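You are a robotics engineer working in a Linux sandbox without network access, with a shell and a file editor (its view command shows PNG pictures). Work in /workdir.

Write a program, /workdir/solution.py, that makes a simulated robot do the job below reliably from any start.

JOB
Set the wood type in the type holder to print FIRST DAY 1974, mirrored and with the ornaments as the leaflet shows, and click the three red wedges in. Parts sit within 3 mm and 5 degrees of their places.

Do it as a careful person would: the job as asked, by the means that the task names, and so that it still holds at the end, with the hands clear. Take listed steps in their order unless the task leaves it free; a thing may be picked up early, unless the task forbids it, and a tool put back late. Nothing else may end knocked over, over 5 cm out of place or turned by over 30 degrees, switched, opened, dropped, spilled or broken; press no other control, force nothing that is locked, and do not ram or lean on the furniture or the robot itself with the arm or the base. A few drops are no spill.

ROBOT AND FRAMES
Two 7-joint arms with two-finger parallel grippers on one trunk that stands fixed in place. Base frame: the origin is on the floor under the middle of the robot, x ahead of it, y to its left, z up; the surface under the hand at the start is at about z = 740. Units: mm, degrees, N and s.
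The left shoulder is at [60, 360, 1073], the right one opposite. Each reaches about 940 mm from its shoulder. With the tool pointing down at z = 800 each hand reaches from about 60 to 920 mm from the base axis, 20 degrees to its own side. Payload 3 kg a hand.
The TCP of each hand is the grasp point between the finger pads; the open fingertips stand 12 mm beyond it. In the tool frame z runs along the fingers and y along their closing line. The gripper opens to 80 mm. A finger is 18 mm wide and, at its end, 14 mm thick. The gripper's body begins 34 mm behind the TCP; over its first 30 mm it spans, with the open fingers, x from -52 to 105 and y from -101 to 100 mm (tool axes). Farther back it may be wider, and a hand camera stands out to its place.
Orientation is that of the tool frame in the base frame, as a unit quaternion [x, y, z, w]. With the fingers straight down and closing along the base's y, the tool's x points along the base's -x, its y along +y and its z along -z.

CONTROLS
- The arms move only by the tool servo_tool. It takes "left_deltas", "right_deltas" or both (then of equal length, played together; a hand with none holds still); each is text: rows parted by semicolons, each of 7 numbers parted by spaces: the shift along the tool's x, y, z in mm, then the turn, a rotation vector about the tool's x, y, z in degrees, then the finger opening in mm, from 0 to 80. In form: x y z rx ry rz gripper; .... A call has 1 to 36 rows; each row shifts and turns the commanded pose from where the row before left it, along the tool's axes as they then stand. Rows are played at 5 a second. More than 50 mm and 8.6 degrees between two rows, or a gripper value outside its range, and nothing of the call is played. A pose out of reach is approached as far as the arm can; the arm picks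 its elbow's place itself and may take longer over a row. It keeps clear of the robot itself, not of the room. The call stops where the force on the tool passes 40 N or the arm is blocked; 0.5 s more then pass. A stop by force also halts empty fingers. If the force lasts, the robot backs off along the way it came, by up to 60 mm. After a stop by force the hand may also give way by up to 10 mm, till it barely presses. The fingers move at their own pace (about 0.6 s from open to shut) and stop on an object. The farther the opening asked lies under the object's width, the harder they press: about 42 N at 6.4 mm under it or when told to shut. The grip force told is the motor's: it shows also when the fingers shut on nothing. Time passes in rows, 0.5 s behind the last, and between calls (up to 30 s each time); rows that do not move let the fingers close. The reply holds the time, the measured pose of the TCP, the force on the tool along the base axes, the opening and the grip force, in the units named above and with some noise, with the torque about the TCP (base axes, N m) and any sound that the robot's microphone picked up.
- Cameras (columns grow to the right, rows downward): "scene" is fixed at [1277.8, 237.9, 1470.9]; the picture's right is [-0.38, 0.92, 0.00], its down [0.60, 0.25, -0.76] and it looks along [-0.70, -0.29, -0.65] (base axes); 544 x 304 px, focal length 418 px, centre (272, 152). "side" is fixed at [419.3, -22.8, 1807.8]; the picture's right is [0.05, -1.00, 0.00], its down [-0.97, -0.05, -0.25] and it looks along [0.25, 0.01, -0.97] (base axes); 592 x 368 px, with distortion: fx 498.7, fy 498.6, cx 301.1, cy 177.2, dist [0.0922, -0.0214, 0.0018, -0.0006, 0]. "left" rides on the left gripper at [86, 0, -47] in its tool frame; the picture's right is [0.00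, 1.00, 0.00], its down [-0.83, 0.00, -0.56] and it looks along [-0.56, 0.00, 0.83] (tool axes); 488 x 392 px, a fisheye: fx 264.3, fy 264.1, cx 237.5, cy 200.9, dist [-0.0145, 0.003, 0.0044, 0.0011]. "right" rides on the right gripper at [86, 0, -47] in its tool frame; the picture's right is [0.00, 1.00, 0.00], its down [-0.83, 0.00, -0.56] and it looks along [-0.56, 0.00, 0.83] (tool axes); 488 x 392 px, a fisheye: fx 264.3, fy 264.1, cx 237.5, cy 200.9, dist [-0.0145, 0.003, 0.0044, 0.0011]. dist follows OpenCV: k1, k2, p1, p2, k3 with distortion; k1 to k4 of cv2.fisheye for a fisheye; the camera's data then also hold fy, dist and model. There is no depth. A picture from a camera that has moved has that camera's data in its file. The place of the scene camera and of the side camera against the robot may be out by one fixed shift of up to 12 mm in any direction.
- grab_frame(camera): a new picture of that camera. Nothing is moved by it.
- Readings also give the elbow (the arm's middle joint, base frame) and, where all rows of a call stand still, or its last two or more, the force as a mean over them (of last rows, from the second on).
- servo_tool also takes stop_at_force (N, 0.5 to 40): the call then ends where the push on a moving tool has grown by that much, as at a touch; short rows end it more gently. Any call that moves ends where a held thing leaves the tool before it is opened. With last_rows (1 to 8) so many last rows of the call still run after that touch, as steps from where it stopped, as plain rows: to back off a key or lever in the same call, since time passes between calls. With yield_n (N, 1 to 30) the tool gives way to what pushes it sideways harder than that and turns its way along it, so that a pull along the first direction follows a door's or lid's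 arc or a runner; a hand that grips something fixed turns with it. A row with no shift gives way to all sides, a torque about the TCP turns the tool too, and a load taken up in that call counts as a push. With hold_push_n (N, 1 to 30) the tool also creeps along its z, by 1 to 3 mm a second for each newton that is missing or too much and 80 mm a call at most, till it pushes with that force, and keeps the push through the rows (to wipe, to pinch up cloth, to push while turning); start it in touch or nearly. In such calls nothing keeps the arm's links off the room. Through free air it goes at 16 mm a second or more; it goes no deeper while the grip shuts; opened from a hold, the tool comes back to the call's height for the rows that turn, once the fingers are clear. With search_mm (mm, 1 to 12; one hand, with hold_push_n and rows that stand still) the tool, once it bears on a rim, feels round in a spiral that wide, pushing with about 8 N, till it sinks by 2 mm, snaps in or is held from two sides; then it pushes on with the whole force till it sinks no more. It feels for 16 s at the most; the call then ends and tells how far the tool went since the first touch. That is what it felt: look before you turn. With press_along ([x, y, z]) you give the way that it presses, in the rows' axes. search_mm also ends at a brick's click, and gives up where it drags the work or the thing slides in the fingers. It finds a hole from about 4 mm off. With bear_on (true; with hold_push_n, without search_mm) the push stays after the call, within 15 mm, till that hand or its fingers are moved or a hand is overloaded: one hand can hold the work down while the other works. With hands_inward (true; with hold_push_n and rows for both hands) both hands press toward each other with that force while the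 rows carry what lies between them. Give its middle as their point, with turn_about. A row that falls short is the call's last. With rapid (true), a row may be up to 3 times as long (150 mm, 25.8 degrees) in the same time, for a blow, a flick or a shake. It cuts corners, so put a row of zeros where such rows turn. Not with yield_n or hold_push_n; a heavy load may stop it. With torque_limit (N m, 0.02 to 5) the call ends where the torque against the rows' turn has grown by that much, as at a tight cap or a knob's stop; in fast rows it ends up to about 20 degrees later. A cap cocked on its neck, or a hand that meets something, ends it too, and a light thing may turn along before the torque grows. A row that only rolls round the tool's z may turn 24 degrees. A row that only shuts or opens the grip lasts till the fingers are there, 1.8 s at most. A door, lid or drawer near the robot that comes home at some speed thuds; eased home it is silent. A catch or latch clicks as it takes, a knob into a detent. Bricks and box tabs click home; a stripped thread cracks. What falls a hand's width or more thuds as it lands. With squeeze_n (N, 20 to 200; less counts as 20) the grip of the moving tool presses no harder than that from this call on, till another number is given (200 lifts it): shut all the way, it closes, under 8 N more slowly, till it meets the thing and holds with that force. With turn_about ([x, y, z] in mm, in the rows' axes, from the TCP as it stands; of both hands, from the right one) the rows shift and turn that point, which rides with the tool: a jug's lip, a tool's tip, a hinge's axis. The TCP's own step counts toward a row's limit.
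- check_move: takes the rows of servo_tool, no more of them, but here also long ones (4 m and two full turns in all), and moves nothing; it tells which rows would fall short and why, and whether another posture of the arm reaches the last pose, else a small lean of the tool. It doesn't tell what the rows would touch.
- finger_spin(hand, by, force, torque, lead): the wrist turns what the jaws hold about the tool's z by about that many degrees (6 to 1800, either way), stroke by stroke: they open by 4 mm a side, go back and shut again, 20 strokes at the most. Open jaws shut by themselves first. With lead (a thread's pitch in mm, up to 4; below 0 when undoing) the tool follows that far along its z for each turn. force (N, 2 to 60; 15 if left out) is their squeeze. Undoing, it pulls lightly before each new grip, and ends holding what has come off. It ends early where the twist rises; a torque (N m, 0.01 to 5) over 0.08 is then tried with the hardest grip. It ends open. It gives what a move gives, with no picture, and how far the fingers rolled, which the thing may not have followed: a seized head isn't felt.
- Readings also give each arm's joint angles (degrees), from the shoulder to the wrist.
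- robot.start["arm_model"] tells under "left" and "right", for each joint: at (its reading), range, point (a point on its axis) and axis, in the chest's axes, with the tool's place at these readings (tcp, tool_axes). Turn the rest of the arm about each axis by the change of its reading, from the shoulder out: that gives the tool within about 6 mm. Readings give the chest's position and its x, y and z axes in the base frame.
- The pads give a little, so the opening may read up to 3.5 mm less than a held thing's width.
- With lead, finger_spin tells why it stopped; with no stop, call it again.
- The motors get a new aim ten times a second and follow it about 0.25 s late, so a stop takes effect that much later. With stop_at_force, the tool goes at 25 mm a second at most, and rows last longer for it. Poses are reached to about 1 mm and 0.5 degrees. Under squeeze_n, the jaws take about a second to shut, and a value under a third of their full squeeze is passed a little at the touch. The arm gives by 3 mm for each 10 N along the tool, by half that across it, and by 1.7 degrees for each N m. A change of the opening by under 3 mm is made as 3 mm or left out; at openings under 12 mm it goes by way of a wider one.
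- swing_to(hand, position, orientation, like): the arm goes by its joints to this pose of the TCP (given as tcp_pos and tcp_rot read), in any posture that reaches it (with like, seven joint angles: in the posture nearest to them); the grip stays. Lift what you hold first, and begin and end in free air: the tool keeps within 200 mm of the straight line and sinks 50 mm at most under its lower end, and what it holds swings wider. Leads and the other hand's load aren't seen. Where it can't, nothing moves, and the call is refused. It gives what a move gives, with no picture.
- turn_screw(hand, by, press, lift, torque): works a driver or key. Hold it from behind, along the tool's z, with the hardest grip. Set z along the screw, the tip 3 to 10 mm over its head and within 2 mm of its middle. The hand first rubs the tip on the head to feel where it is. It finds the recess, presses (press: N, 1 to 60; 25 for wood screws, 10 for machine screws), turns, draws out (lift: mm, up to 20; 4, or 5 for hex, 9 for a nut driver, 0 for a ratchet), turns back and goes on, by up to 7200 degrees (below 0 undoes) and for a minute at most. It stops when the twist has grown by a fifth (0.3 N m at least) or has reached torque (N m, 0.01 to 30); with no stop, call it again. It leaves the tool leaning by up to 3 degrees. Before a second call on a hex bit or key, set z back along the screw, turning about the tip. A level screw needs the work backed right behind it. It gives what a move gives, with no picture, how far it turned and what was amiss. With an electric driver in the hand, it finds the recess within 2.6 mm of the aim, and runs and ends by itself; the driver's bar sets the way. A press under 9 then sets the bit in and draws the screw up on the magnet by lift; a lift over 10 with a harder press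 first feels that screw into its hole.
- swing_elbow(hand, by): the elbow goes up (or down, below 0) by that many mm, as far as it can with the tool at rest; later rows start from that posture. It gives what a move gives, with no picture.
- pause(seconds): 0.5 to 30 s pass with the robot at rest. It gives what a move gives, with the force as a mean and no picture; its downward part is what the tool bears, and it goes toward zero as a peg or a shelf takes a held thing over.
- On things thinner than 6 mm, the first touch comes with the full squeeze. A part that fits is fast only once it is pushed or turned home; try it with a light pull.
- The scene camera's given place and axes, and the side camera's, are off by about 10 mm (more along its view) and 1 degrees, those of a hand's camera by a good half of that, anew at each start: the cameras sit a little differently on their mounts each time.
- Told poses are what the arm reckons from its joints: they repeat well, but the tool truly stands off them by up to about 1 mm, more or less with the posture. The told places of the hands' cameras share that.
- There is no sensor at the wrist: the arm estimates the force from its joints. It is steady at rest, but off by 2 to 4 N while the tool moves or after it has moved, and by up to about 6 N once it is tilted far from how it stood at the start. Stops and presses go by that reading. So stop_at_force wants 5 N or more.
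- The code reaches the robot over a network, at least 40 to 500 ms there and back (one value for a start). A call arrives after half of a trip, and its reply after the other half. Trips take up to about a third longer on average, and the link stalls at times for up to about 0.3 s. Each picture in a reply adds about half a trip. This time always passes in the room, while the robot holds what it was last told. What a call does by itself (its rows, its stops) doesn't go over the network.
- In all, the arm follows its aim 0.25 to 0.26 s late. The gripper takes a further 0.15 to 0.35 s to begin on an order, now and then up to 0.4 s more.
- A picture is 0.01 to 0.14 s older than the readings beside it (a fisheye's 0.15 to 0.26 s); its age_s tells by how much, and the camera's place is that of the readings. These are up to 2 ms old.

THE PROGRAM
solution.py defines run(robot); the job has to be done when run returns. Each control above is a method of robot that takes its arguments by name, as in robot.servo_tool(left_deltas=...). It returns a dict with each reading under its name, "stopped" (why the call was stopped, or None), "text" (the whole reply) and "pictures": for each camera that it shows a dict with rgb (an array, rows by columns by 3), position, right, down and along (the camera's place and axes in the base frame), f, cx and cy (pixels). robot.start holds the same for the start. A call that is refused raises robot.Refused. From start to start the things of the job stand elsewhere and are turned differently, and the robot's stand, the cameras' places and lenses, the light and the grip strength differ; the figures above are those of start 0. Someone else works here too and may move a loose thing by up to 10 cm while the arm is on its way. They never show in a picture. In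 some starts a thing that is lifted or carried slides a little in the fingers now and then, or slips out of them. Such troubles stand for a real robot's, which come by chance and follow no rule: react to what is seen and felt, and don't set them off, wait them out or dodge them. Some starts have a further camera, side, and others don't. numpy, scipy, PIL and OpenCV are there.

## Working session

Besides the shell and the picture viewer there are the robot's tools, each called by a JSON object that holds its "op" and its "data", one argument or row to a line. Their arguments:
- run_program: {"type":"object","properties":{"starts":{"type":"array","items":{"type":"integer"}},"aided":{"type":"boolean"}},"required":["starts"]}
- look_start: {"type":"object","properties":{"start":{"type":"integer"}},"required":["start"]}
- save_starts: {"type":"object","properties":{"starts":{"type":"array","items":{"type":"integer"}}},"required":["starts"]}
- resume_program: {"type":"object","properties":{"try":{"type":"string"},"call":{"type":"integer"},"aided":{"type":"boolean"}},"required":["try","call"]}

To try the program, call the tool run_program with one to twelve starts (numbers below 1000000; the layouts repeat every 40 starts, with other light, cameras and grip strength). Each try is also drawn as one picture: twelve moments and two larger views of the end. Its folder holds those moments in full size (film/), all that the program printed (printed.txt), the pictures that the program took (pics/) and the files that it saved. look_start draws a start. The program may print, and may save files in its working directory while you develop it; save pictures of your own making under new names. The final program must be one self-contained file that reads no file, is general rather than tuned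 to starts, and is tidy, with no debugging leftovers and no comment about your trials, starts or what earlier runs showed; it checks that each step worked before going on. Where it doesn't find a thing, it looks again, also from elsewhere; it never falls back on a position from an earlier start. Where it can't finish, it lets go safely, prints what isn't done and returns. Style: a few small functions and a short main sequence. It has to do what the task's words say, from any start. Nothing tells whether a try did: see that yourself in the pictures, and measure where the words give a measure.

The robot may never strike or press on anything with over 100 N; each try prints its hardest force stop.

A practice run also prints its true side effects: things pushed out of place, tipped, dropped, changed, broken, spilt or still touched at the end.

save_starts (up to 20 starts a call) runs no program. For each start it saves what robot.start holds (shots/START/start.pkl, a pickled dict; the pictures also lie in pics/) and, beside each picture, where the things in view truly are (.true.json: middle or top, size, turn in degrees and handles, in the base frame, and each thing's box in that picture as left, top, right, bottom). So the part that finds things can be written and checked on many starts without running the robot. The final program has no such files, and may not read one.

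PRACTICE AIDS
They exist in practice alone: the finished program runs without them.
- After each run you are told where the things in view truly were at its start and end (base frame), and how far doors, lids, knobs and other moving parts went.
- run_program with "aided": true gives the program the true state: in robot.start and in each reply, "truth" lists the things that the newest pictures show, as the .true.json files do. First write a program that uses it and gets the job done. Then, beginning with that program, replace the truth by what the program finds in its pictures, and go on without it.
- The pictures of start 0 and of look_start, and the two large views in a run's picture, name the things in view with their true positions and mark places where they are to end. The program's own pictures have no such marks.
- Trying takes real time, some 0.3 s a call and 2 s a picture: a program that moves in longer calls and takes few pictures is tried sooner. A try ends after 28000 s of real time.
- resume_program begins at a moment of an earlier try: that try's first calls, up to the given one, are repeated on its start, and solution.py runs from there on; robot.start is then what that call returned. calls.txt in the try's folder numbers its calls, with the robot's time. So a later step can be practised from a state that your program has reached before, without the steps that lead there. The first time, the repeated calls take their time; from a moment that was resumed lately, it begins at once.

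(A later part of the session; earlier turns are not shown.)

View /workdir/view/sheet0.png

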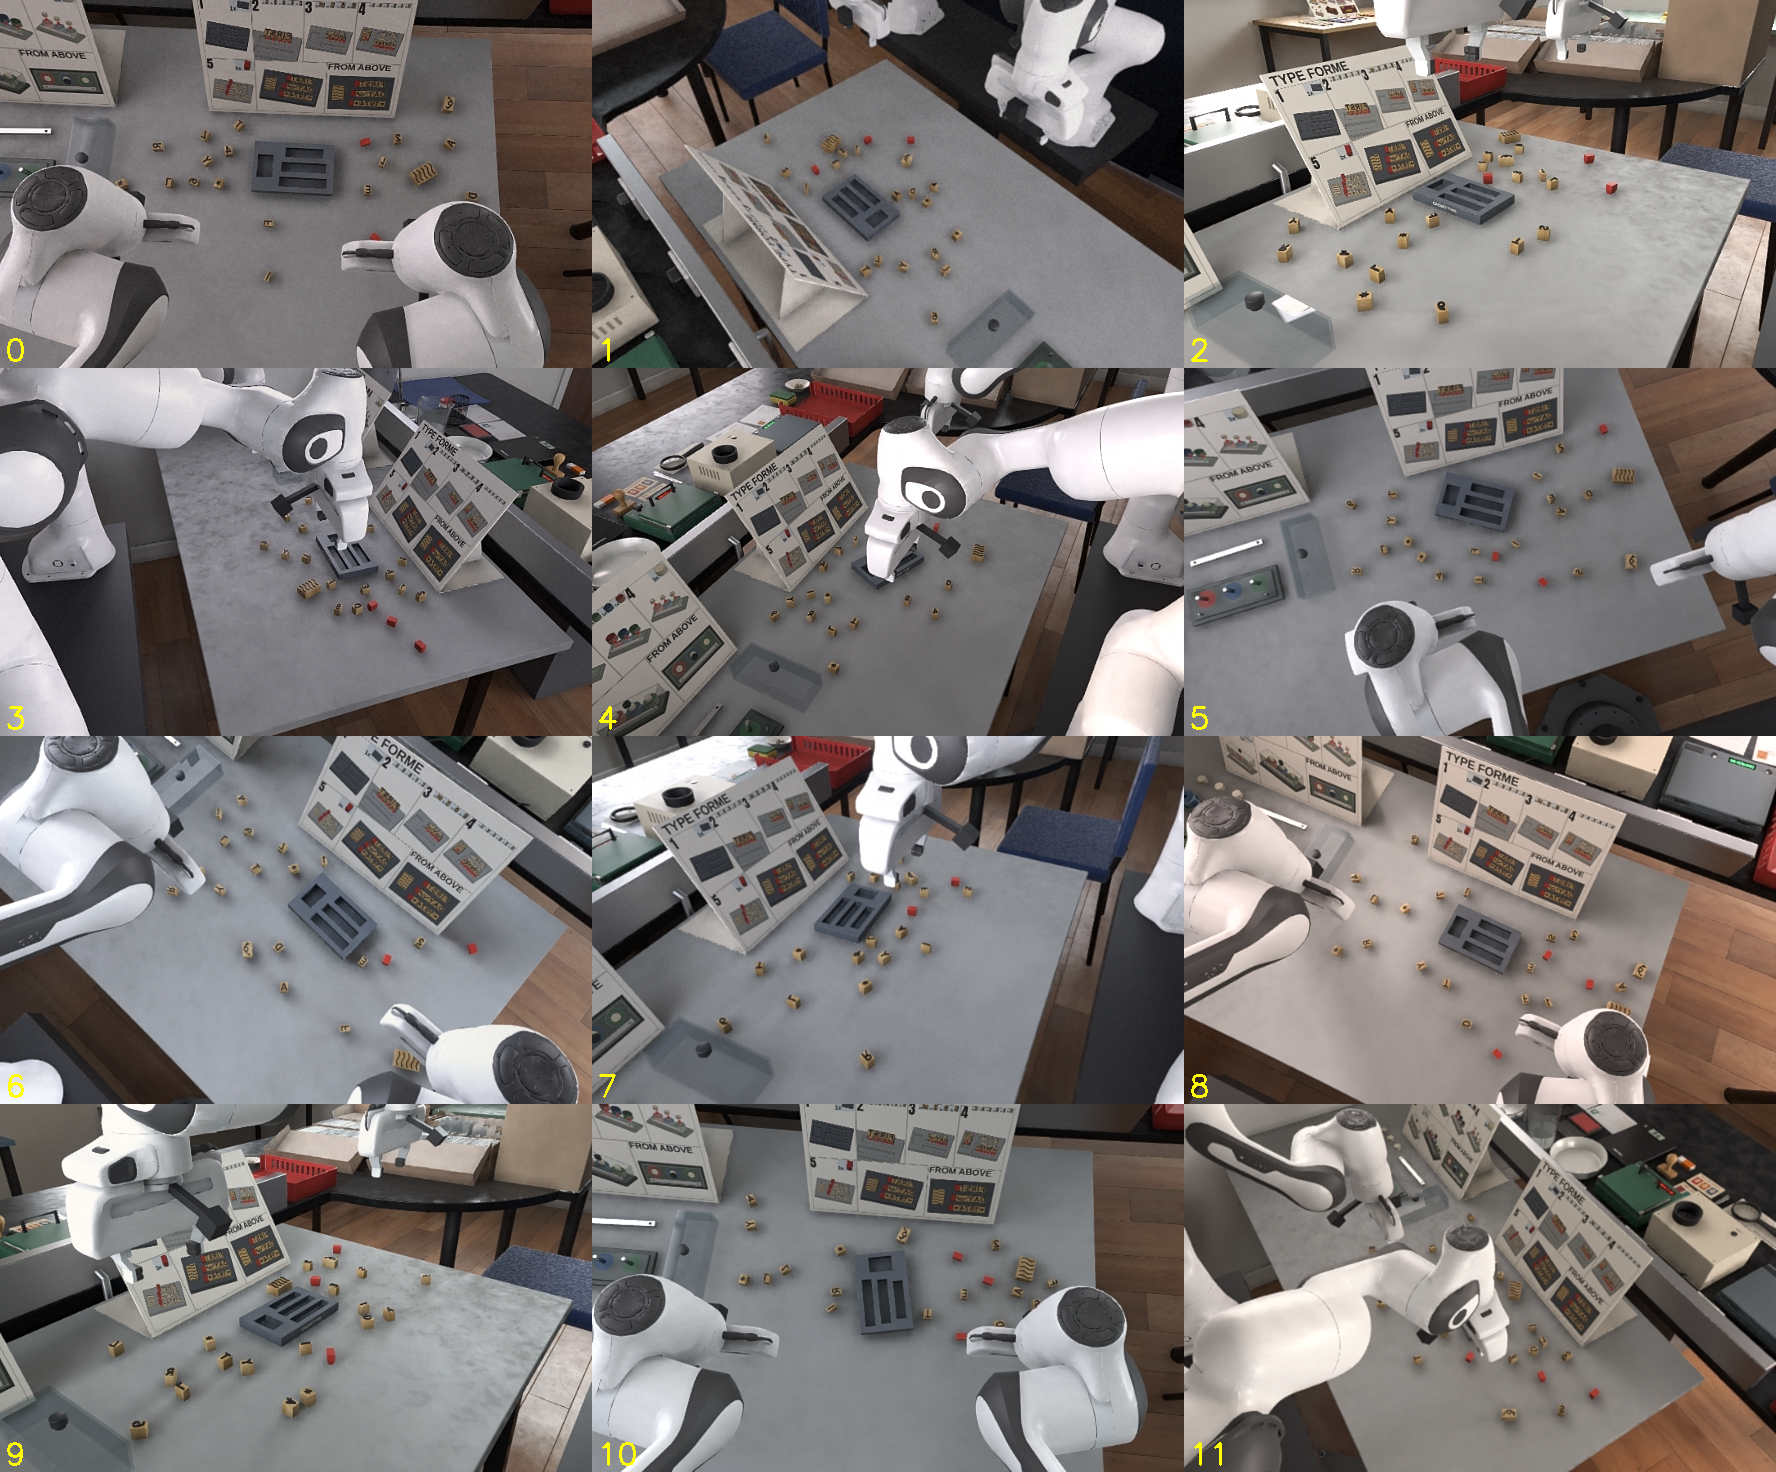

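View /workdir/view/sheet1.png

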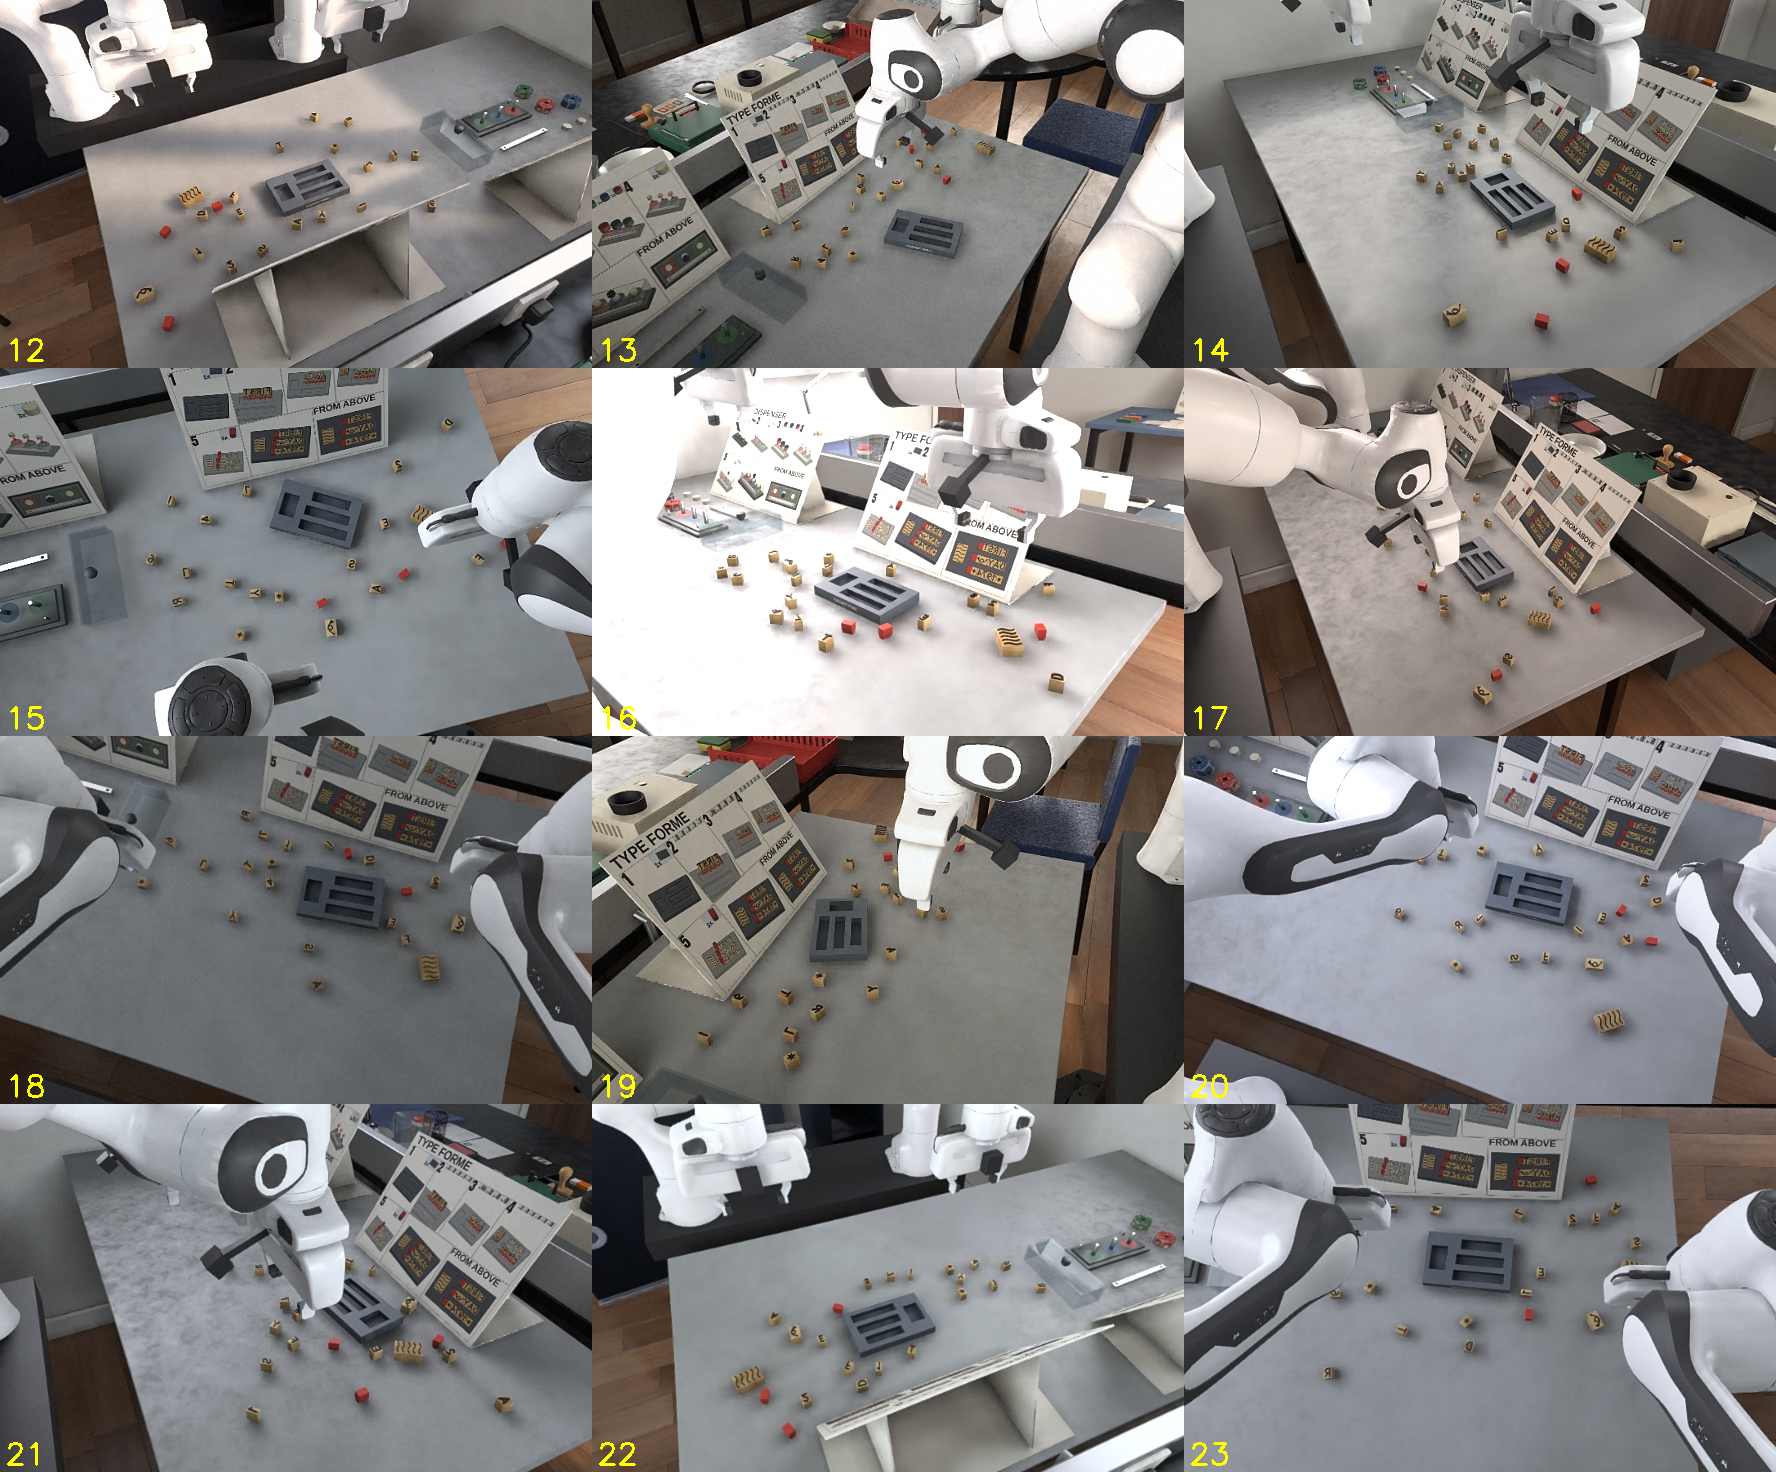

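View /workdir/view/sheet2.png

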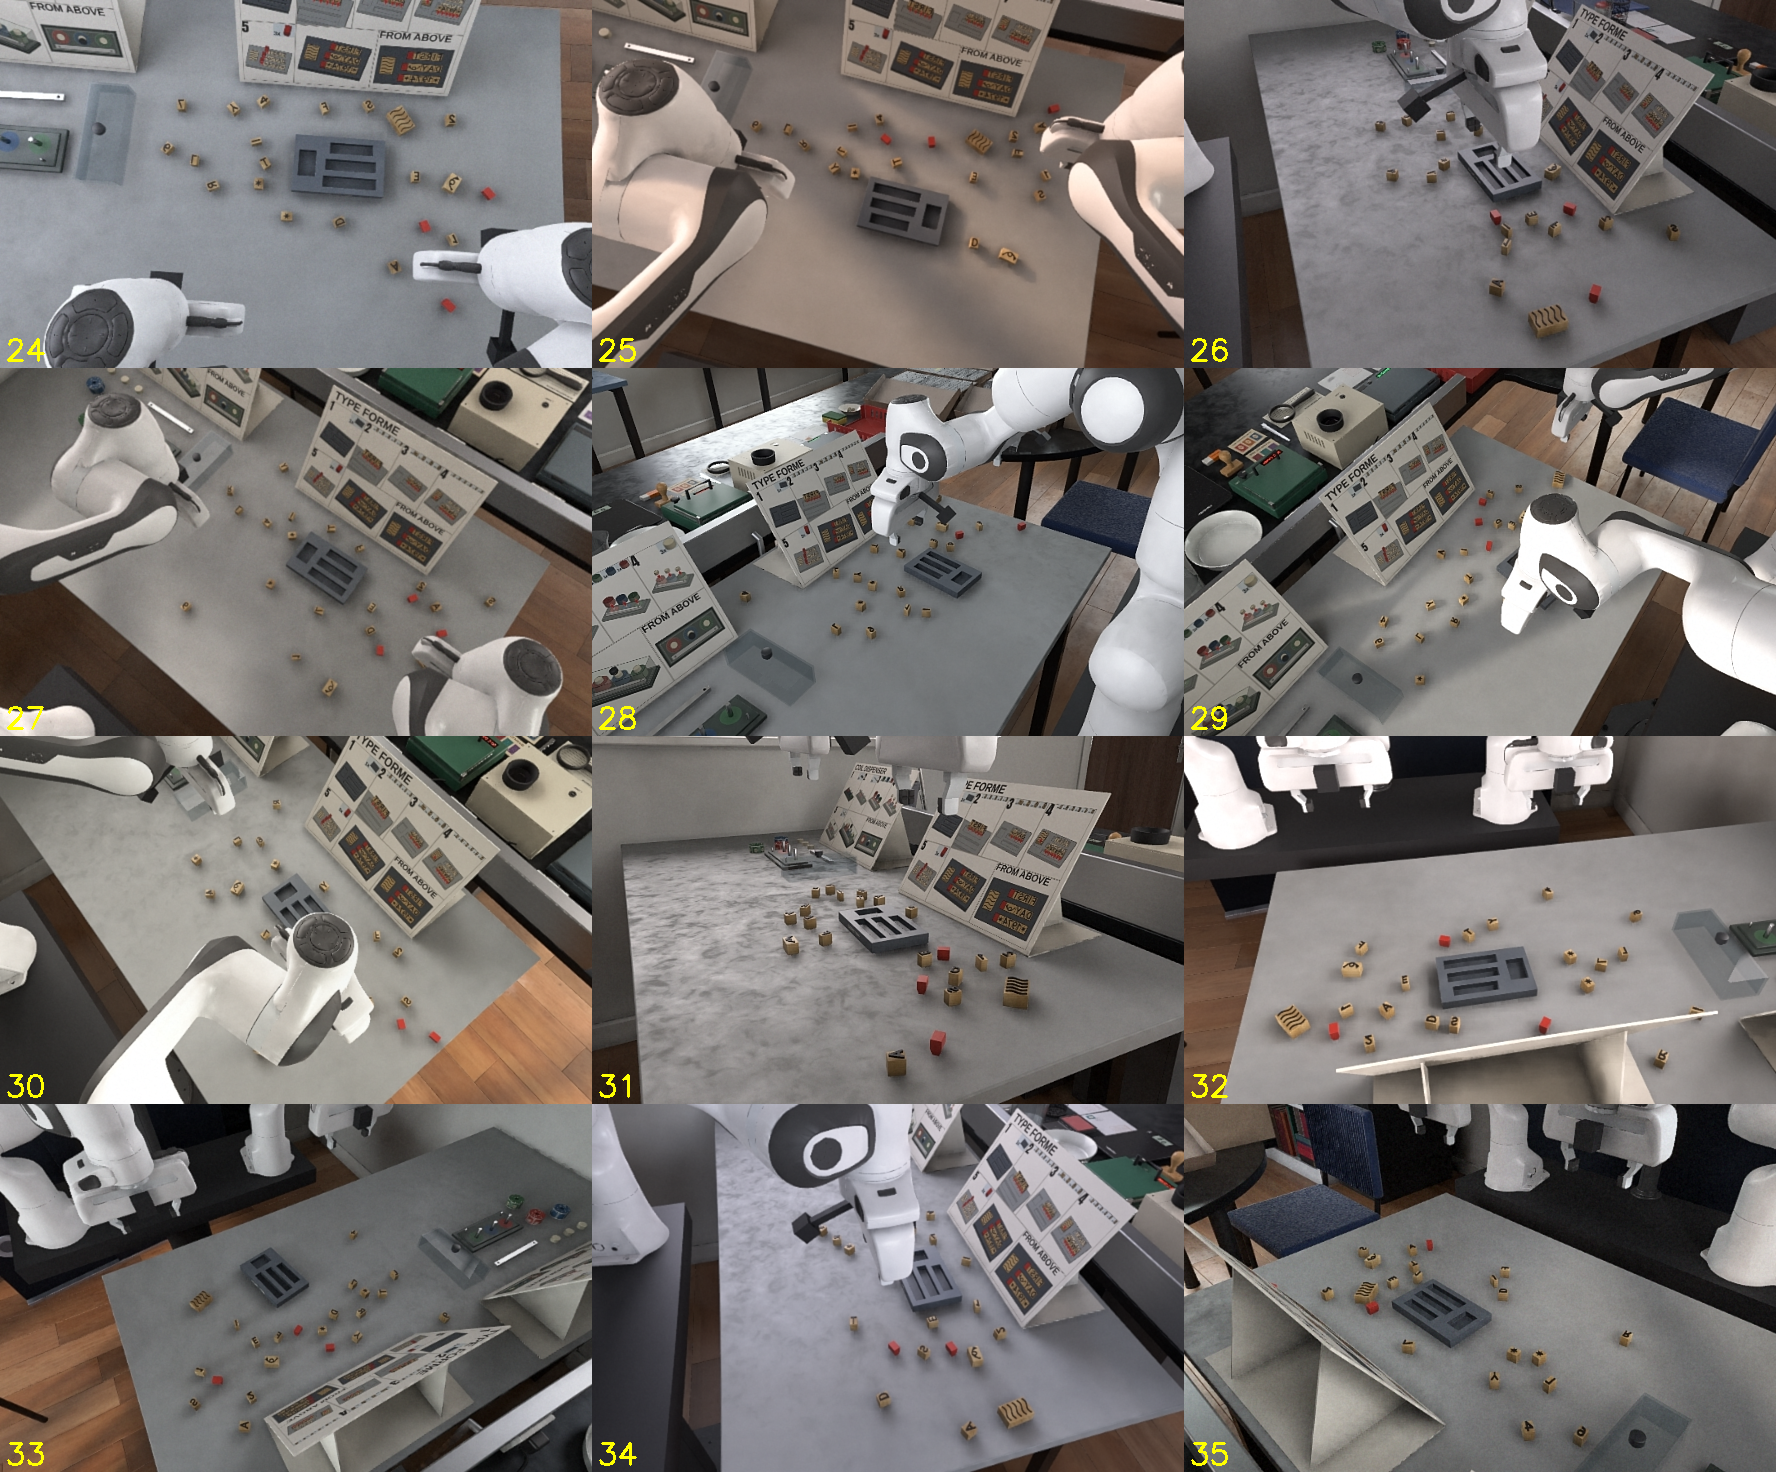

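{"op": "look_start", "data": {
  "start": 3
}}

```text
t: 0.0
left_tcp_pos: [516.3, 311.9, 1042.6]
left_tcp_rot: [0.0, 1.0, 0.0, 0.0]
left_force: [0.0, 0.0, 0.0]
left_wrist_torque: [0.0, 0.0, 0.0]
left_grip_width: 79.9
left_grip_force: 0.1
left_joint angles: [1.6, -13.3, 4.3, 137.8, 1.2, 55.5, 5.1]
left_elbow: [67.1, 353.9, 1399.0]
right_tcp_pos: [554.6, -150.3, 1078.4]
right_tcp_rot: [0.0, 1.0, 0.0, 0.0]
right_force: [0.0, 0.0, 0.0]
right_wrist_torque: [0.0, 0.0, 0.0]
right_grip_width: 79.9
right_grip_force: 0.1
right_joint angles: [18.7, -2.0, 4.3, 119.9, 0.2, 62.1, 22.9]
right_elbow: [124.8, -331.1, 1392.1]
chest position: [-0.1, -0.1, 1073.0]
chest axes: [[1.0, 0.0, 0.0], [0.0, 1.0, 0.0], [0.0, 0.0, 1.0]]
pictures: runs/003_start3/pics/000_scene.png, runs/003_start3/pics/000_right.png, runs/003_start3/pics/000_left.png, runs/003_start3/pics/000_side.png
```

```bash
cd /workdir; ls -R runs; python3 -c "
import cv2,numpy as np
ims=[cv2.resize(cv2.imread(f'runs/003_start3/pics/000_{c}.png'),None,fx=1.8,fy=1.8,interpolation=cv2.INTER_CUBIC) for c in ['left','right']]
cv2.imwrite('view/a.png',np.hstack(ims))
"; python3 - <<'E'
import json,glob,collections
c=collections.Counter()
ex={}
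for f in glob.glob('/workdir/shots/*/pics/*.true.json'):
    d=json.load(open(f))
    for t in d['things']:
        c[t['name']]+=1; ex[t['name']]=t
for k in c: print(c[k],ex[k])
E
```

```text
runs:
003_start3

runs/003_start3:
pics

runs/003_start3/pics:
000_left.json
000_left.png
000_right.json
000_right.png
000_scene.json
000_scene.png
000_side.json
000_side.png
160 {'name': 'type holder', 'centre': [694.0, 22.0, 751.0], 'size': [176.0, 112.0, 22.0], 'yaw': -90.0, 'tilt': 0, 'foot_top_z': [740.0, 762.0], 'box': [64, 182, 160, 240]}
160 {'name': 'letter f type', 'centre': [719.0, 188.0, 752.0], 'size': [13.0, 21.0, 23.0], 'yaw': 130.0, 'tilt': 0, 'foot_top_z': [740.0, 763.0], 'box': [191, 216, 205, 233]}
160 {'name': 'letter i type', 'centre': [806.0, 43.0, 752.0], 'size': [10.0, 21.0, 23.0], 'yaw': 51.0, 'tilt': 0, 'foot_top_z': [740.0, 763.0], 'box': [130, 247, 141, 262]}
160 {'name': 'letter r type', 'centre': [528.0, 207.0, 752.0], 'size': [15.0, 21.0, 23.0], 'yaw': 78.0, 'tilt': 0, 'foot_top_z': [740.0, 763.0], 'box': [194, 110, 209, 129]}
160 {'name': 'letter s type', 'centre': [623.0, -175.0, 752.0], 'size': [14.0, 21.0, 23.0], 'yaw': 32.0, 'tilt': 0, 'foot_top_z': [740.0, 763.0], 'box': [20, 173, 34, 189]}
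160 {'name': 'letter t type', 'centre': [509.0, -67.0, 752.0], 'size': [16.0, 21.0, 23.0], 'yaw': -13.0, 'tilt': 0, 'foot_top_z': [740.0, 763.0], 'box': [38, 114, 57, 130]}
160 {'name': 'letter d type', 'centre': [521.0, -251.0, 752.0], 'size': [16.0, 21.0, 23.0], 'yaw': -81.0, 'tilt': 0, 'foot_top_z': [740.0, 763.0], 'box': [-17, 132, -1, 148]}
160 {'name': 'letter a type', 'centre': [643.0, -345.0, 752.0], 'size': [17.0, 21.0, 23.0], 'yaw': 111.0, 'tilt': 0, 'foot_top_z': [740.0, 763.0], 'box': [-18, 184, -6, 197]}
160 {'name': 'letter y type', 'centre': [619.0, 219.0, 752.0], 'size': [16.0, 21.0, 23.0], 'yaw': 40.0, 'tilt': 0, 'foot_top_z': [740.0, 763.0], 'box': [204, 166, 221, 185]}
160 {'name': 'post horn type', 'centre': [714.0, -212.0, 752.0], 'size': [33.0, 21.0, 23.0], 'yaw': -95.0, 'tilt': 0, 'foot_top_z': [740.0, 763.0], 'box': [22, 209, 39, 224]}
320 {'name': 'star type', 'centre': [550.0, 164.0, 752.0], 'size': [16.0, 21.0, 23.0], 'yaw': -56.0, 'tilt': 0, 'foot_top_z': [740.0, 763.0], 'box': [163, 124, 184, 146]}
160 {'name': 'figure one type', 'centre': [771.0, -95.0, 752.0], 'size': [12.0, 21.0, 23.0], 'yaw': 166.0, 'tilt': 0, 'foot_top_z': [740.0, 763.0], 'box': [70, 232, 83, 245]}
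160 {'name': 'figure nine type', 'centre': [736.0, 327.0, 752.0], 'size': [14.0, 21.0, 23.0], 'yaw': 46.0, 'tilt': 0, 'foot_top_z': [740.0, 763.0], 'box': [269, 224, 283, 241]}
160 {'name': 'figure seven type', 'centre': [758.0, 142.0, 752.0], 'size': [14.0, 21.0, 23.0], 'yaw': -6.0, 'tilt': 0, 'foot_top_z': [740.0, 763.0], 'box': [170, 234, 183, 247]}
160 {'name': 'figure four type', 'centre': [786.0, 238.0, 752.0], 'size': [16.0, 21.0, 23.0], 'yaw': -102.0, 'tilt': 0, 'foot_top_z': [740.0, 763.0], 'box': [222, 244, 232, 260]}
```

View /workdir/view/a.png

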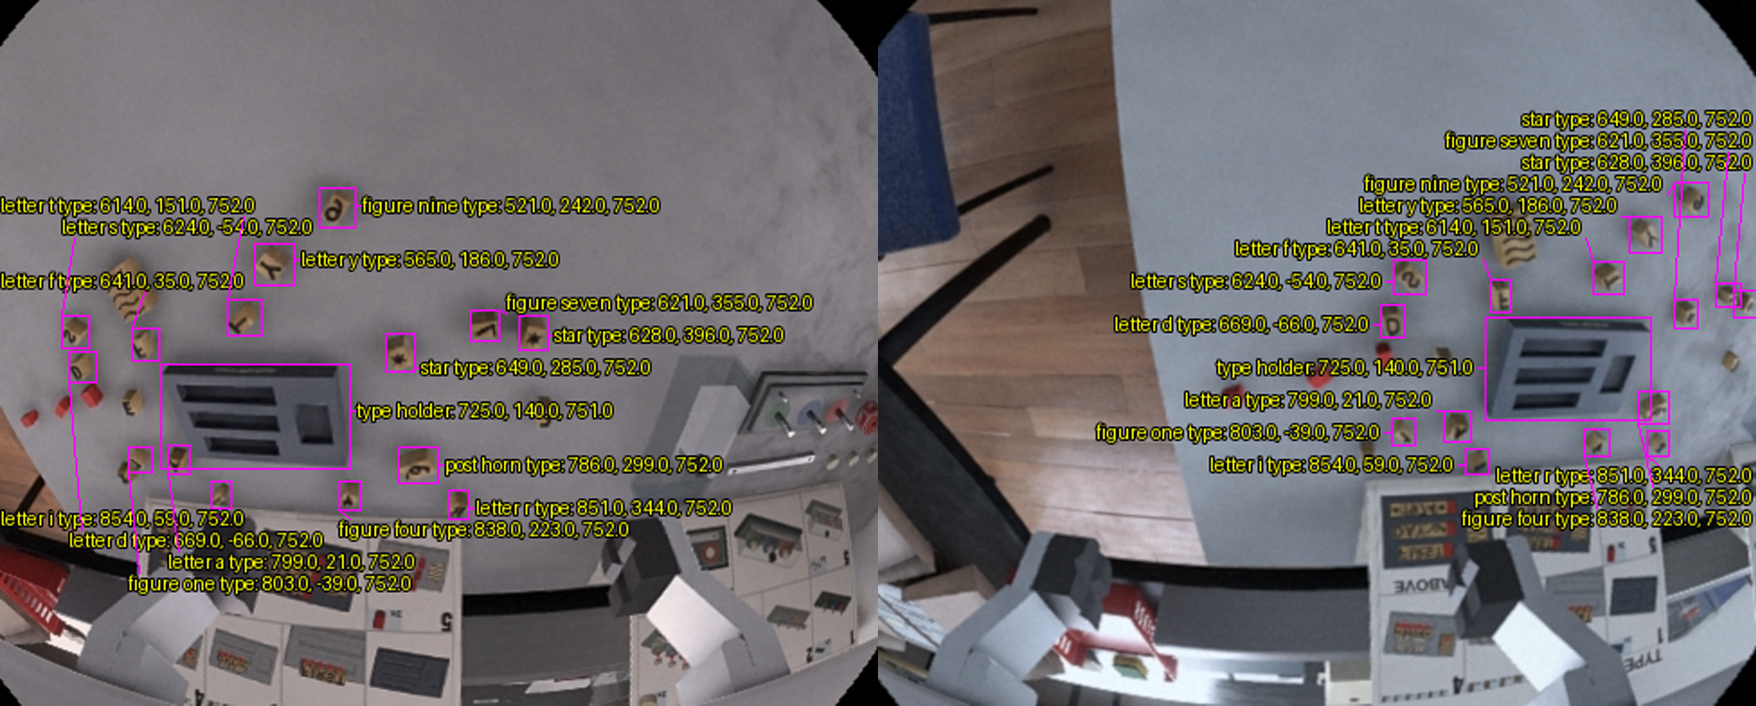

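```bash
cd /workdir; cat > dev/geo.py <<'E'
import numpy as np, cv2, json
from scipy.spatial.transform import Rotation as Rot
def load(path):
    d=json.load(open(path+'.json'))
    for k in ('position','right','down','along','dist'):
        if k in d: d[k]=np.array(d[k],float)
    d['rgb']=cv2.imread(path+'.png')[:,:,::-1].copy()
    return d
def axes(p):
    A=np.array([p['right'],p['down'],p['along']],float).T
    u,s,vt=np.linalg.svd(A); return u@vt
def project(p,X):
    X=np.asarray(X,float); c=(X-p['position'])@axes(p)
    x,y,z=c[...,0],c[...,1],c[...,2]
    fy=p.get('fy',p['f'])
    if p.get('model')=='fisheye':
        r=np.hypot(x,y)+1e-12; th=np.arctan2(r,z); k=p['dist']; t2=th*th
        s=th*(1+t2*(k[0]+t2*(k[1]+t2*(k[2]+t2*k[3]))))/r
        return np.stack([p['f']*x*s+p['cx'],fy*y*s+p['cy']],-1)
    x=x/z;y=y/z
    if 'dist' in p:
        k1,k2,p1,p2,k3=p['dist']; r2=x*x+y*y; s=1+r2*(k1+r2*(k2+r2*k3))
        x,y=x*s+2*p1*x*y+p2*(r2+2*x*x), y*s+p1*(r2+2*y*y)+2*p2*x*y
    return np.stack([p['f']*x+p['cx'],fy*y+p['cy']],-1)
def rays(p,uv):
    uv=np.asarray(uv,float); fy=p.get('fy',p['f'])
    x=(uv[...,0]-p['cx'])/p['f']; y=(uv[...,1]-p['cy'])/fy
    if p.get('model')=='fisheye':
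        rd=np.hypot(x,y)+1e-12; th=rd.copy(); k=p['dist']
        for _ in range(8):
            t2=th*th; th=rd/(1+t2*(k[0]+t2*(k[1]+t2*(k[2]+t2*k[3]))))
        c=np.stack([x/rd*np.sin(th),y/rd*np.sin(th),np.cos(th)],-1)
    else:
        if 'dist' in p:
            k1,k2,p1,p2,k3=p['dist']; x0,y0=x,y
            for _ in range(10):
                r2=x*x+y*y; s=1+r2*(k1+r2*(k2+r2*k3))
                x,y=(x0-2*p1*x*y-p2*(r2+2*x*x))/s,(y0-p1*(r2+2*y*y)-2*p2*x*y)/s
        c=np.stack([x,y,np.ones_like(x)],-1); c/=np.linalg.norm(c,axis=-1,keepdims=True)
    return c@axes(p).T
def on_plane(p,uv,z):
    d=rays(p,uv); t=(z-p['position'][2])/d[...,2]
    return p['position']+d*t[...,None]
def rectify(p,origin,ex,ey,w,h,res,interp=cv2.INTER_CUBIC):
    """picture of a plane: columns along ex, rows along -ey, centred on origin"""
    a=(np.arange(int(w/res))+.5)*res-w/2; b=-((np.arange(int(h/res))+.5)*res-h/2)
    X=np.asarray(origin,float)+a[None,:,None]*np.asarray(ex,float)+b[:,None,None]*np.asarray(ey,float)
    uv=project(p,X).astype(np.float32)
    return cv2.remap(p['rgb'],uv[...,0],uv[...,1],interp)
def save(name,rgb): cv2.imwrite('/workdir/view/'+name+'.png',np.ascontiguousarray(rgb[:,:,::-1]) if rgb.ndim==3 else rgb)
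E
cat > dev/t1.py <<'E'
from geo import *
p=load('/workdir/shots/0/pics/000_side'); q=load('/workdir/shots/0/pics/000_right')
print(on_plane(p,np.array([[626,331],[1184,352],[1096,425],[1126,710],[1270,520],[1192,414],[1102,568],[507,547]])/3,740))
print(on_plane(q,np.array([[645,815],[1172,792],[424,215],[706,460],[740,760]])/3,740))
print(on_plane(q,np.array([[424,215],[706,460],[740,760],[535,690]])/3,755))
E
cd dev; python3 t1.py
```

```text
[[ 840.60846997  208.02940208  740.        ]
 [ 843.7314617  -215.5464413   740.        ]
 [ 782.54751007 -150.17432875  740.        ]
 [ 569.71845228 -174.5427663   740.        ]
 [ 714.91814091 -278.51327916  740.        ]
 [ 794.50368588 -221.65908181  740.        ]
 [ 672.71989805 -156.23744374  740.        ]
 [ 668.12462071  278.63293086  740.        ]]
[[ 845.44315805 -229.10650478  740.        ]
 [ 846.87342352  201.85462233  740.        ]
 [ 430.42180443 -318.85641889  740.        ]
 [ 566.83347782 -182.98455243  740.        ]
 [ 786.5597629  -160.8705088   740.        ]]
[[ 429.15678714 -313.3393099   755.        ]
 [ 560.17953479 -182.83504417  755.        ]
 [ 771.22556105 -161.59461301  755.        ]
 [ 711.88611579 -288.96155232  755.        ]]
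```

```bash
cd /workdir; cat > dev/mv.py <<'E'
import numpy as np
from scipy.spatial.transform import Rotation as Rot
class Arm:
    def __init__(s,robot,name):
        s.r=robot; s.n=name; s.last=robot.start
        s.p=np.array(robot.start[name+'_tcp_pos'],float); s.R=Rot.from_quat(robot.start[name+'_tcp_rot']); s.g=80
    def sync(s,rep):
        s.last=rep
        s.p=np.array(rep[s.n+'_tcp_pos'],float); s.R=Rot.from_quat(rep[s.n+'_tcp_rot'])
    def rows(s,p,R,g,step=45,ang=8):
        p=np.asarray(p,float); rv=(s.R.inv()*R).as_rotvec()
        n=int(max(1,np.ceil(np.linalg.norm(p-s.p)/step),np.ceil(np.degrees(np.linalg.norm(rv))/ang)))
        out=[];Rc=s.R
        for i in range(n):
            d=Rc.inv().apply((p-s.p)/n)
            out.append(' '.join('%.3f'%v for v in (*d,*np.degrees(rv/n),g)))
            Rc=Rc*Rot.from_rotvec(rv/n)
        return out
    def go(s,p,R=None,g=None,step=45,ang=8,extra=0,show=True,**kw):
        if R is None: R=s.R
        if g is not None: s.g=g
        rows=s.rows(p,R,s.g,step,ang)+['0 0 0 0 0 0 %.1f'%s.g]*extra
        rep=s.r.servo_tool(**{s.n+'_deltas':'; '.join(rows)},**kw)
        s.sync(rep)
        if show: print(s.n,'go',np.round(p,1),'->',s.p,'rot err %.2f'%np.degrees((s.R.inv()*R).magnitude()),'F',rep[s.n+'_force'],'w',rep[s.n+'_grip_width'],rep['stopped'],'t',rep['t'],list(rep.get('pictures',{})))
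        return rep
def down(yaw=0,pitch=0):
    """pitch>0: fingers point forward (camera looks more level); pitch<0: camera looks straight down at -34"""
    return Rot.from_euler('z',yaw,degrees=True)*Rot.from_euler('y',-pitch,degrees=True)*Rot.from_quat([0,1,0,0])
def cam_to_tcp(c,R): return np.asarray(c,float)-R.apply([86,0,-47])
E
cat > solution.py <<'E'
import sys; sys.path.insert(0,'/workdir/dev')
from mv import *
def run(robot):
    import os; print(os.getcwd(), [a for a in dir(robot) if not a.startswith('_')])
    R=Arm(robot,'right'); L=Arm(robot,'left')
    rep=L.go([400,450,1050],down()); print(rep['text'])
    for c,pt in [((640,-10,1000),25),((740,-140,880),25),((740,0,880),25),((740,130,880),25),((790,130,1010),25),((790,10,1010),25),((790,-130,1010),25)]:
        q=down(0,pt); rep=R.go(cam_to_tcp(c,q),q,80,extra=1)
        if not rep.get('pictures'): robot.grab_frame(camera='right')
    print(rep['text'])
    R.go([650,0,950],down())
    q=down(0,-34)
    rep=R.go(cam_to_tcp((708,3,930),q),q,extra=1); g=robot.grab_frame(camera='right'); print(g['text'], g.keys())
    rep=R.go([690,3,800],down(),extra=1); robot.grab_frame(camera='right')
    rep=R.go([690,3,850],down(),extra=1)
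    rep=R.go([567,-183,850],down(),extra=1); robot.grab_frame(camera='right')
    rep=R.go([560,-183,790],down(),extra=1); robot.grab_frame(camera='right')
    rep=R.go([560,-183,790],down(50),extra=1); robot.grab_frame(camera='right')
    rep=R.go([560,-183,790],down(-40),extra=1); robot.grab_frame(camera='right')
    rep=R.go([560,-183,850],down(),extra=1)
E
```

```text
(no output)
```

{"op": "run_program", "data": {
  "starts": [0],
  "aided": true
}}

```text
start 0: the program ran to its end; ended at 36 s after 30 calls; force stops 0; side effects: none; picture: runs/004_start0/film.png
truly, at the start (base frame, mm): type holder middle [708.0, 3.0, 751.0], turned -91.0 degrees; letter f type middle [584.0, 51.0, 752.0], turned -4.0 degrees; letter i type middle [475.0, 44.0, 752.0], turned -118.0 degrees; letter r type middle [745.0, 303.0, 752.0], turned 5.0 degrees; letter s type middle [566.0, -271.0, 752.0], turned -5.0 degrees; letter t type middle [803.0, 129.0, 752.0], turned -130.0 degrees; letter d type middle [660.0, -381.0, 752.0], turned -9.0 degrees; letter a type middle [777.0, -339.0, 752.0], turned -36.0 degrees; letter y type middle [718.0, 192.0, 752.0], turned -141.0 degrees; post horn type middle [870.0, -339.0, 752.0], turned -11.0 degrees; star type middle [658.0, 370.0, 752.0], turned -152.0 degrees; figure one type middle [729.0, -192.0, 752.0], turned 69.0 degrees; figure nine type middle [669.0, 217.0, 752.0], turned 168.0 degrees; figure seven type middle [775.0, 202.0, 752.0], turned 65.0 degrees; figure four type middle [742.0, 147.0, 752.0], turned -80.0 degrees; star type middle [667.0, 162.0, 752.0], turned -108.0 degrees
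truly, at the end (base frame, mm): type holder middle [708.0, 3.0, 751.0], turned -91.0 degrees; letter f type middle [584.0, 51.0, 752.0], turned -4.0 degrees; letter i type middle [475.0, 44.0, 752.0], turned -118.0 degrees; letter r type middle [745.0, 303.0, 752.0], turned 5.0 degrees; letter s type middle [566.0, -271.0, 752.0], turned -5.0 degrees; letter t type middle [803.0, 129.0, 752.0], turned -130.0 degrees; letter d type middle [660.0, -381.0, 752.0], turned -9.0 degrees; letter a type middle [777.0, -339.0, 752.0], turned -36.0 degrees; letter y type middle [718.0, 192.0, 752.0], turned -141.0 degrees; post horn type middle [870.0, -339.0, 752.0], turned -11.0 degrees; star type middle [658.0, 370.0, 752.0], turned -152.0 degrees; figure one type middle [729.0, -192.0, 752.0], turned 69.0 degrees; figure nine type middle [669.0, 217.0, 752.0], turned 168.0 degrees; figure seven type middle [775.0, 202.0, 752.0], turned 65.0 degrees; figure four type middle [742.0, 147.0, 752.0], turned -80.0 degrees; star type middle [667.0, 162.0, 752.0], turned -108.0 degrees
9] rot err 0.33 F [-0.1, 0.6, -0.1] w 79.9 None t 5.0 []
right go [ 837.8 -140.   873.7] -> [ 837.7 -141.   874.1] rot err 0.40 F [-1.1, 1.2, -0.4] w 79.9 None t 7.3 []
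right go [837.8   0.  873.7] -> [8.372e+02 1.000e-01 8.735e+02] rot err 0.31 F [0.9, 0.3, -0.5] w 79.9 None t 9.4 []
right go [837.8 130.  873.7] -> [836.7  46.9 874.5] rot err 0.37 F [0.7, 0.5, -0.3] w 79.9 None t 11.2 []
right go [ 887.8  130.  1003.7] -> [836.3  47.8 876.3] rot err 0.39 F [0.5, -0.4, 0.1] w 79.9 None t 12.6 []
right go [ 887.8   10.  1003.7] -> [839.7  43.3 887.2] rot err 0.37 F [-0.2, 0.6, -0.1] w 79.9 None t 13.8 []
right go [ 887.8 -130.  1003.7] -> [ 887.4 -130.2 1004.3] rot err 0.29 F [0.1, 1.0, 1.2] w 79.9 None t 16.1 []
t: 16.1
left_tcp_pos: [401.0, 449.4, 1050.5]
left_tcp_rot: [0.001, 1.0, 0.0, 0.001]
left_force: [-0.6, 0.1, 1.3]
left_wrist_torque: [0.11, -0.03, -0.06]
left_grip_width: 79.9
left_grip_force: 0.1
left_joint angles: [-3.0, -34.7, -11.3, 154.5, -7.4, 59.8, -8.7]
left_elbow: [-54.1, 370.0, 1379.1]
right_tcp_pos: [887.4, -130.2, 1004.3]
right_tcp_rot: [0.0, 0.976, 0.002, 0.218]
right_force: [0.1, 1.0, 1.2]
right_wrist_torque: [0.06, 0.11, -0.01]
right_grip_width: 79.9
right_grip_force: 0.0
right_joint angles: [13.5, 53.7, 5.7, 54.0, -14.7, 48.8, 23.1]
right_elbow: [353.0, -282.0, 1193.8]
right joints allow a turn about the tool's z of: [100.0, -240.0]
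chest position: [-0.2, -0.2, 1073.0]
chest axes: [[1.0, -0.0002, 0.0001], [0.0002, 1.0, 0.0], [-0.0001, 0.0, 1.0]]
right go [650   0 950] -> [650.1  -0.  949.5] rot err 0.57 F [0.3, 0.2, 0.5] w 79.9 None t 18.4 []
right go [753.    3.  842.9] -> [707.5   1.3 888.6] rot err 14.66 F [0.4, 0.3, 0.8] w 79.9 None t 20.2 []
taken dict_keys(['stopped', 'text', 'taken', 'truth', 'pictures'])
right go [690   3 800] -> [690.3   3.5 801.1] rot err 0.41 F [-0.2, -0.1, 0.5] w 79.9 None t 22.3 []
right go [690   3 850] -> [689.7   3.4 849.2] rot err 0.11 F [1.1, 1.0, -1.2] w 79.9 None t 23.9 []
right go [ 567 -183  850] -> [ 567.  -183.5  850.1] rot err 0.26 F [-0.5, 1.8, -0.2] w 79.9 None t 25.9 []
right go [ 560 -183  790] -> [ 560.3 -182.9  789.8] rot err 0.28 F [-0.6, -0.3, -0.8] w 79.9 None t 27.5 []
right go [ 560 -183  790] -> [ 560.2 -182.7  789.5] rot err 0.28 F [-1.2, -0.6, 1.0] w 79.9 None t 30.0 []
right go [ 560 -183  790] -> [ 560.2 -182.9  789.6] rot err 0.29 F [0.1, 0.8, 0.6] w 79.9 None t 33.6 []
right go [ 560 -183  850] -> [ 560.4 -183.1  850.3] rot err 0.47 F [-0.9, 0.4, -0.8] w 79.9 None t 35.9 []
```

```bash
cd /workdir; ls runs/004_start0 runs/004_start0/pics; cat runs/004_start0/calls.txt | cut -c1-150; head -30 runs/004_start0/printed.txt
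```

```text
runs/004_start0:
calls.txt
film
film.png
pics
printed.txt
solution.py

runs/004_start0/pics:
000_left.json
000_left.png
000_right.json
000_right.png
000_scene.json
000_scene.png
000_side.json
000_side.png
004_right.json
004_right.png
006_right.json
006_right.png
008_right.json
008_right.png
011_right.json
011_right.png
013_right.json
013_right.png
015_right.json
015_right.png
017_right.json
017_right.png
021_right.json
021_right.png
024_right.json
024_right.png
027_right.json
027_right.png
030_right.json
030_right.png
032_right.json
032_right.png
035_right.json
035_right.png
1 2.6 s servo_tool
2 5.0 s servo_tool
3 5.2 s grab_frame
4 7.3 s servo_tool
5 7.5 s grab_frame
6 9.4 s servo_tool
7 9.6 s grab_frame
8 11.2 s servo_tool
9 11.4 s grab_frame
10 12.6 s servo_tool
11 12.8 s grab_frame
12 13.8 s servo_tool
13 14.0 s grab_frame
14 16.1 s servo_tool
15 16.3 s grab_frame
16 18.4 s servo_tool
17 20.2 s servo_tool
18 20.3 s grab_frame
19 22.3 s servo_tool
20 22.5 s grab_frame
21 23.9 s servo_tool
22 25.9 s servo_tool
23 26.1 s grab_frame
24 27.5 s servo_tool
25 27.6 s grab_frame
26 30.0 s servo_tool
27 30.2 s grab_frame
28 33.6 s servo_tool
29 33.8 s grab_frame
30 35.9 s servo_tool
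/workdir/runs/004_start0 ['Refused', 'start']
left go [ 400  450 1050] -> [ 400.3  450.1 1050.6] rot err 0.16 F [-0.3, 0.6, -0.4] w 79.9 None t 2.6 []
t: 2.6
left_tcp_pos: [400.3, 450.1, 1050.6]
left_tcp_rot: [0.001, 1.0, 0.0, 0.001]
left_force: [-0.3, 0.6, -0.4]
left_wrist_torque: [-0.01, -0.07, -0.14]
left_grip_width: 79.9
left_grip_force: 0.0
left_joint angles: [-3.0, -34.8, -11.4, 154.5, -7.4, 59.9, -8.7]
left_elbow: [-54.1, 370.0, 1379.1]
right_tcp_pos: [484.3, -178.8, 1071.8]
right_tcp_rot: [0.0, 1.0, 0.0, 0.0]
right_force: [-0.1, -0.5, 0.4]
right_wrist_torque: [0.13, 0.0, 0.09]
right_grip_width: 79.9
right_grip_force: 0.1
right_joint angles: [13.1, -14.9, 9.5, 134.7, 2.8, 60.1, 20.8]
right_elbow: [54.1, -347.0, 1399.0]
left joints allow a turn about the tool's z of: [250.0, -190.0]
chest position: [-0.1, -0.1, 1073.0]
chest axes: [[1.0, 0.0, 0.0], [0.0, 1.0, 0.0], [0.0, 0.0, 1.0]]
right go [737.8 -10.  993.7] -> [738.2 -10.2 993.9] rot err 0.33 F [-0.1, 0.6, -0.1] w 79.9 None t 5.0 []
right go [ 837.8 -140.   873.7] -> [ 837.7 -141.   874.1] rot err 0.40 F [-1.1, 1.2, -0.4] w 79.9 None t 7.3 []
right go [837.8   0.  873.7] -> [8.372e+02 1.000e-01 8.735e+02] rot err 0.31 F [0.9, 0.3, -0.5] w 79.9 None t 9.4 []
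right go [837.8 130.  873.7] -> [836.7  46.9 874.5] rot err 0.37 F [0.7, 0.5, -0.3] w 79.9 None t 11.2 []
right go [ 887.8  130.  1003.7] -> [836.3  47.8 876.3] rot err 0.39 F [0.5, -0.4, 0.1] w 79.9 None t 12.6 []
right go [ 887.8   10.  1003.7] -> [839.7  43.3 887.2] rot err 0.37 F [-0.2, 0.6, -0.1] w 79.9 None t 13.8 []
right go [ 887.8 -130.  1003.7] -> [ 887.4 -130.2 1004.3] rot err 0.29 F [0.1, 1.0, 1.2] w 79.9 None t 16.1 []
t: 16.1
```

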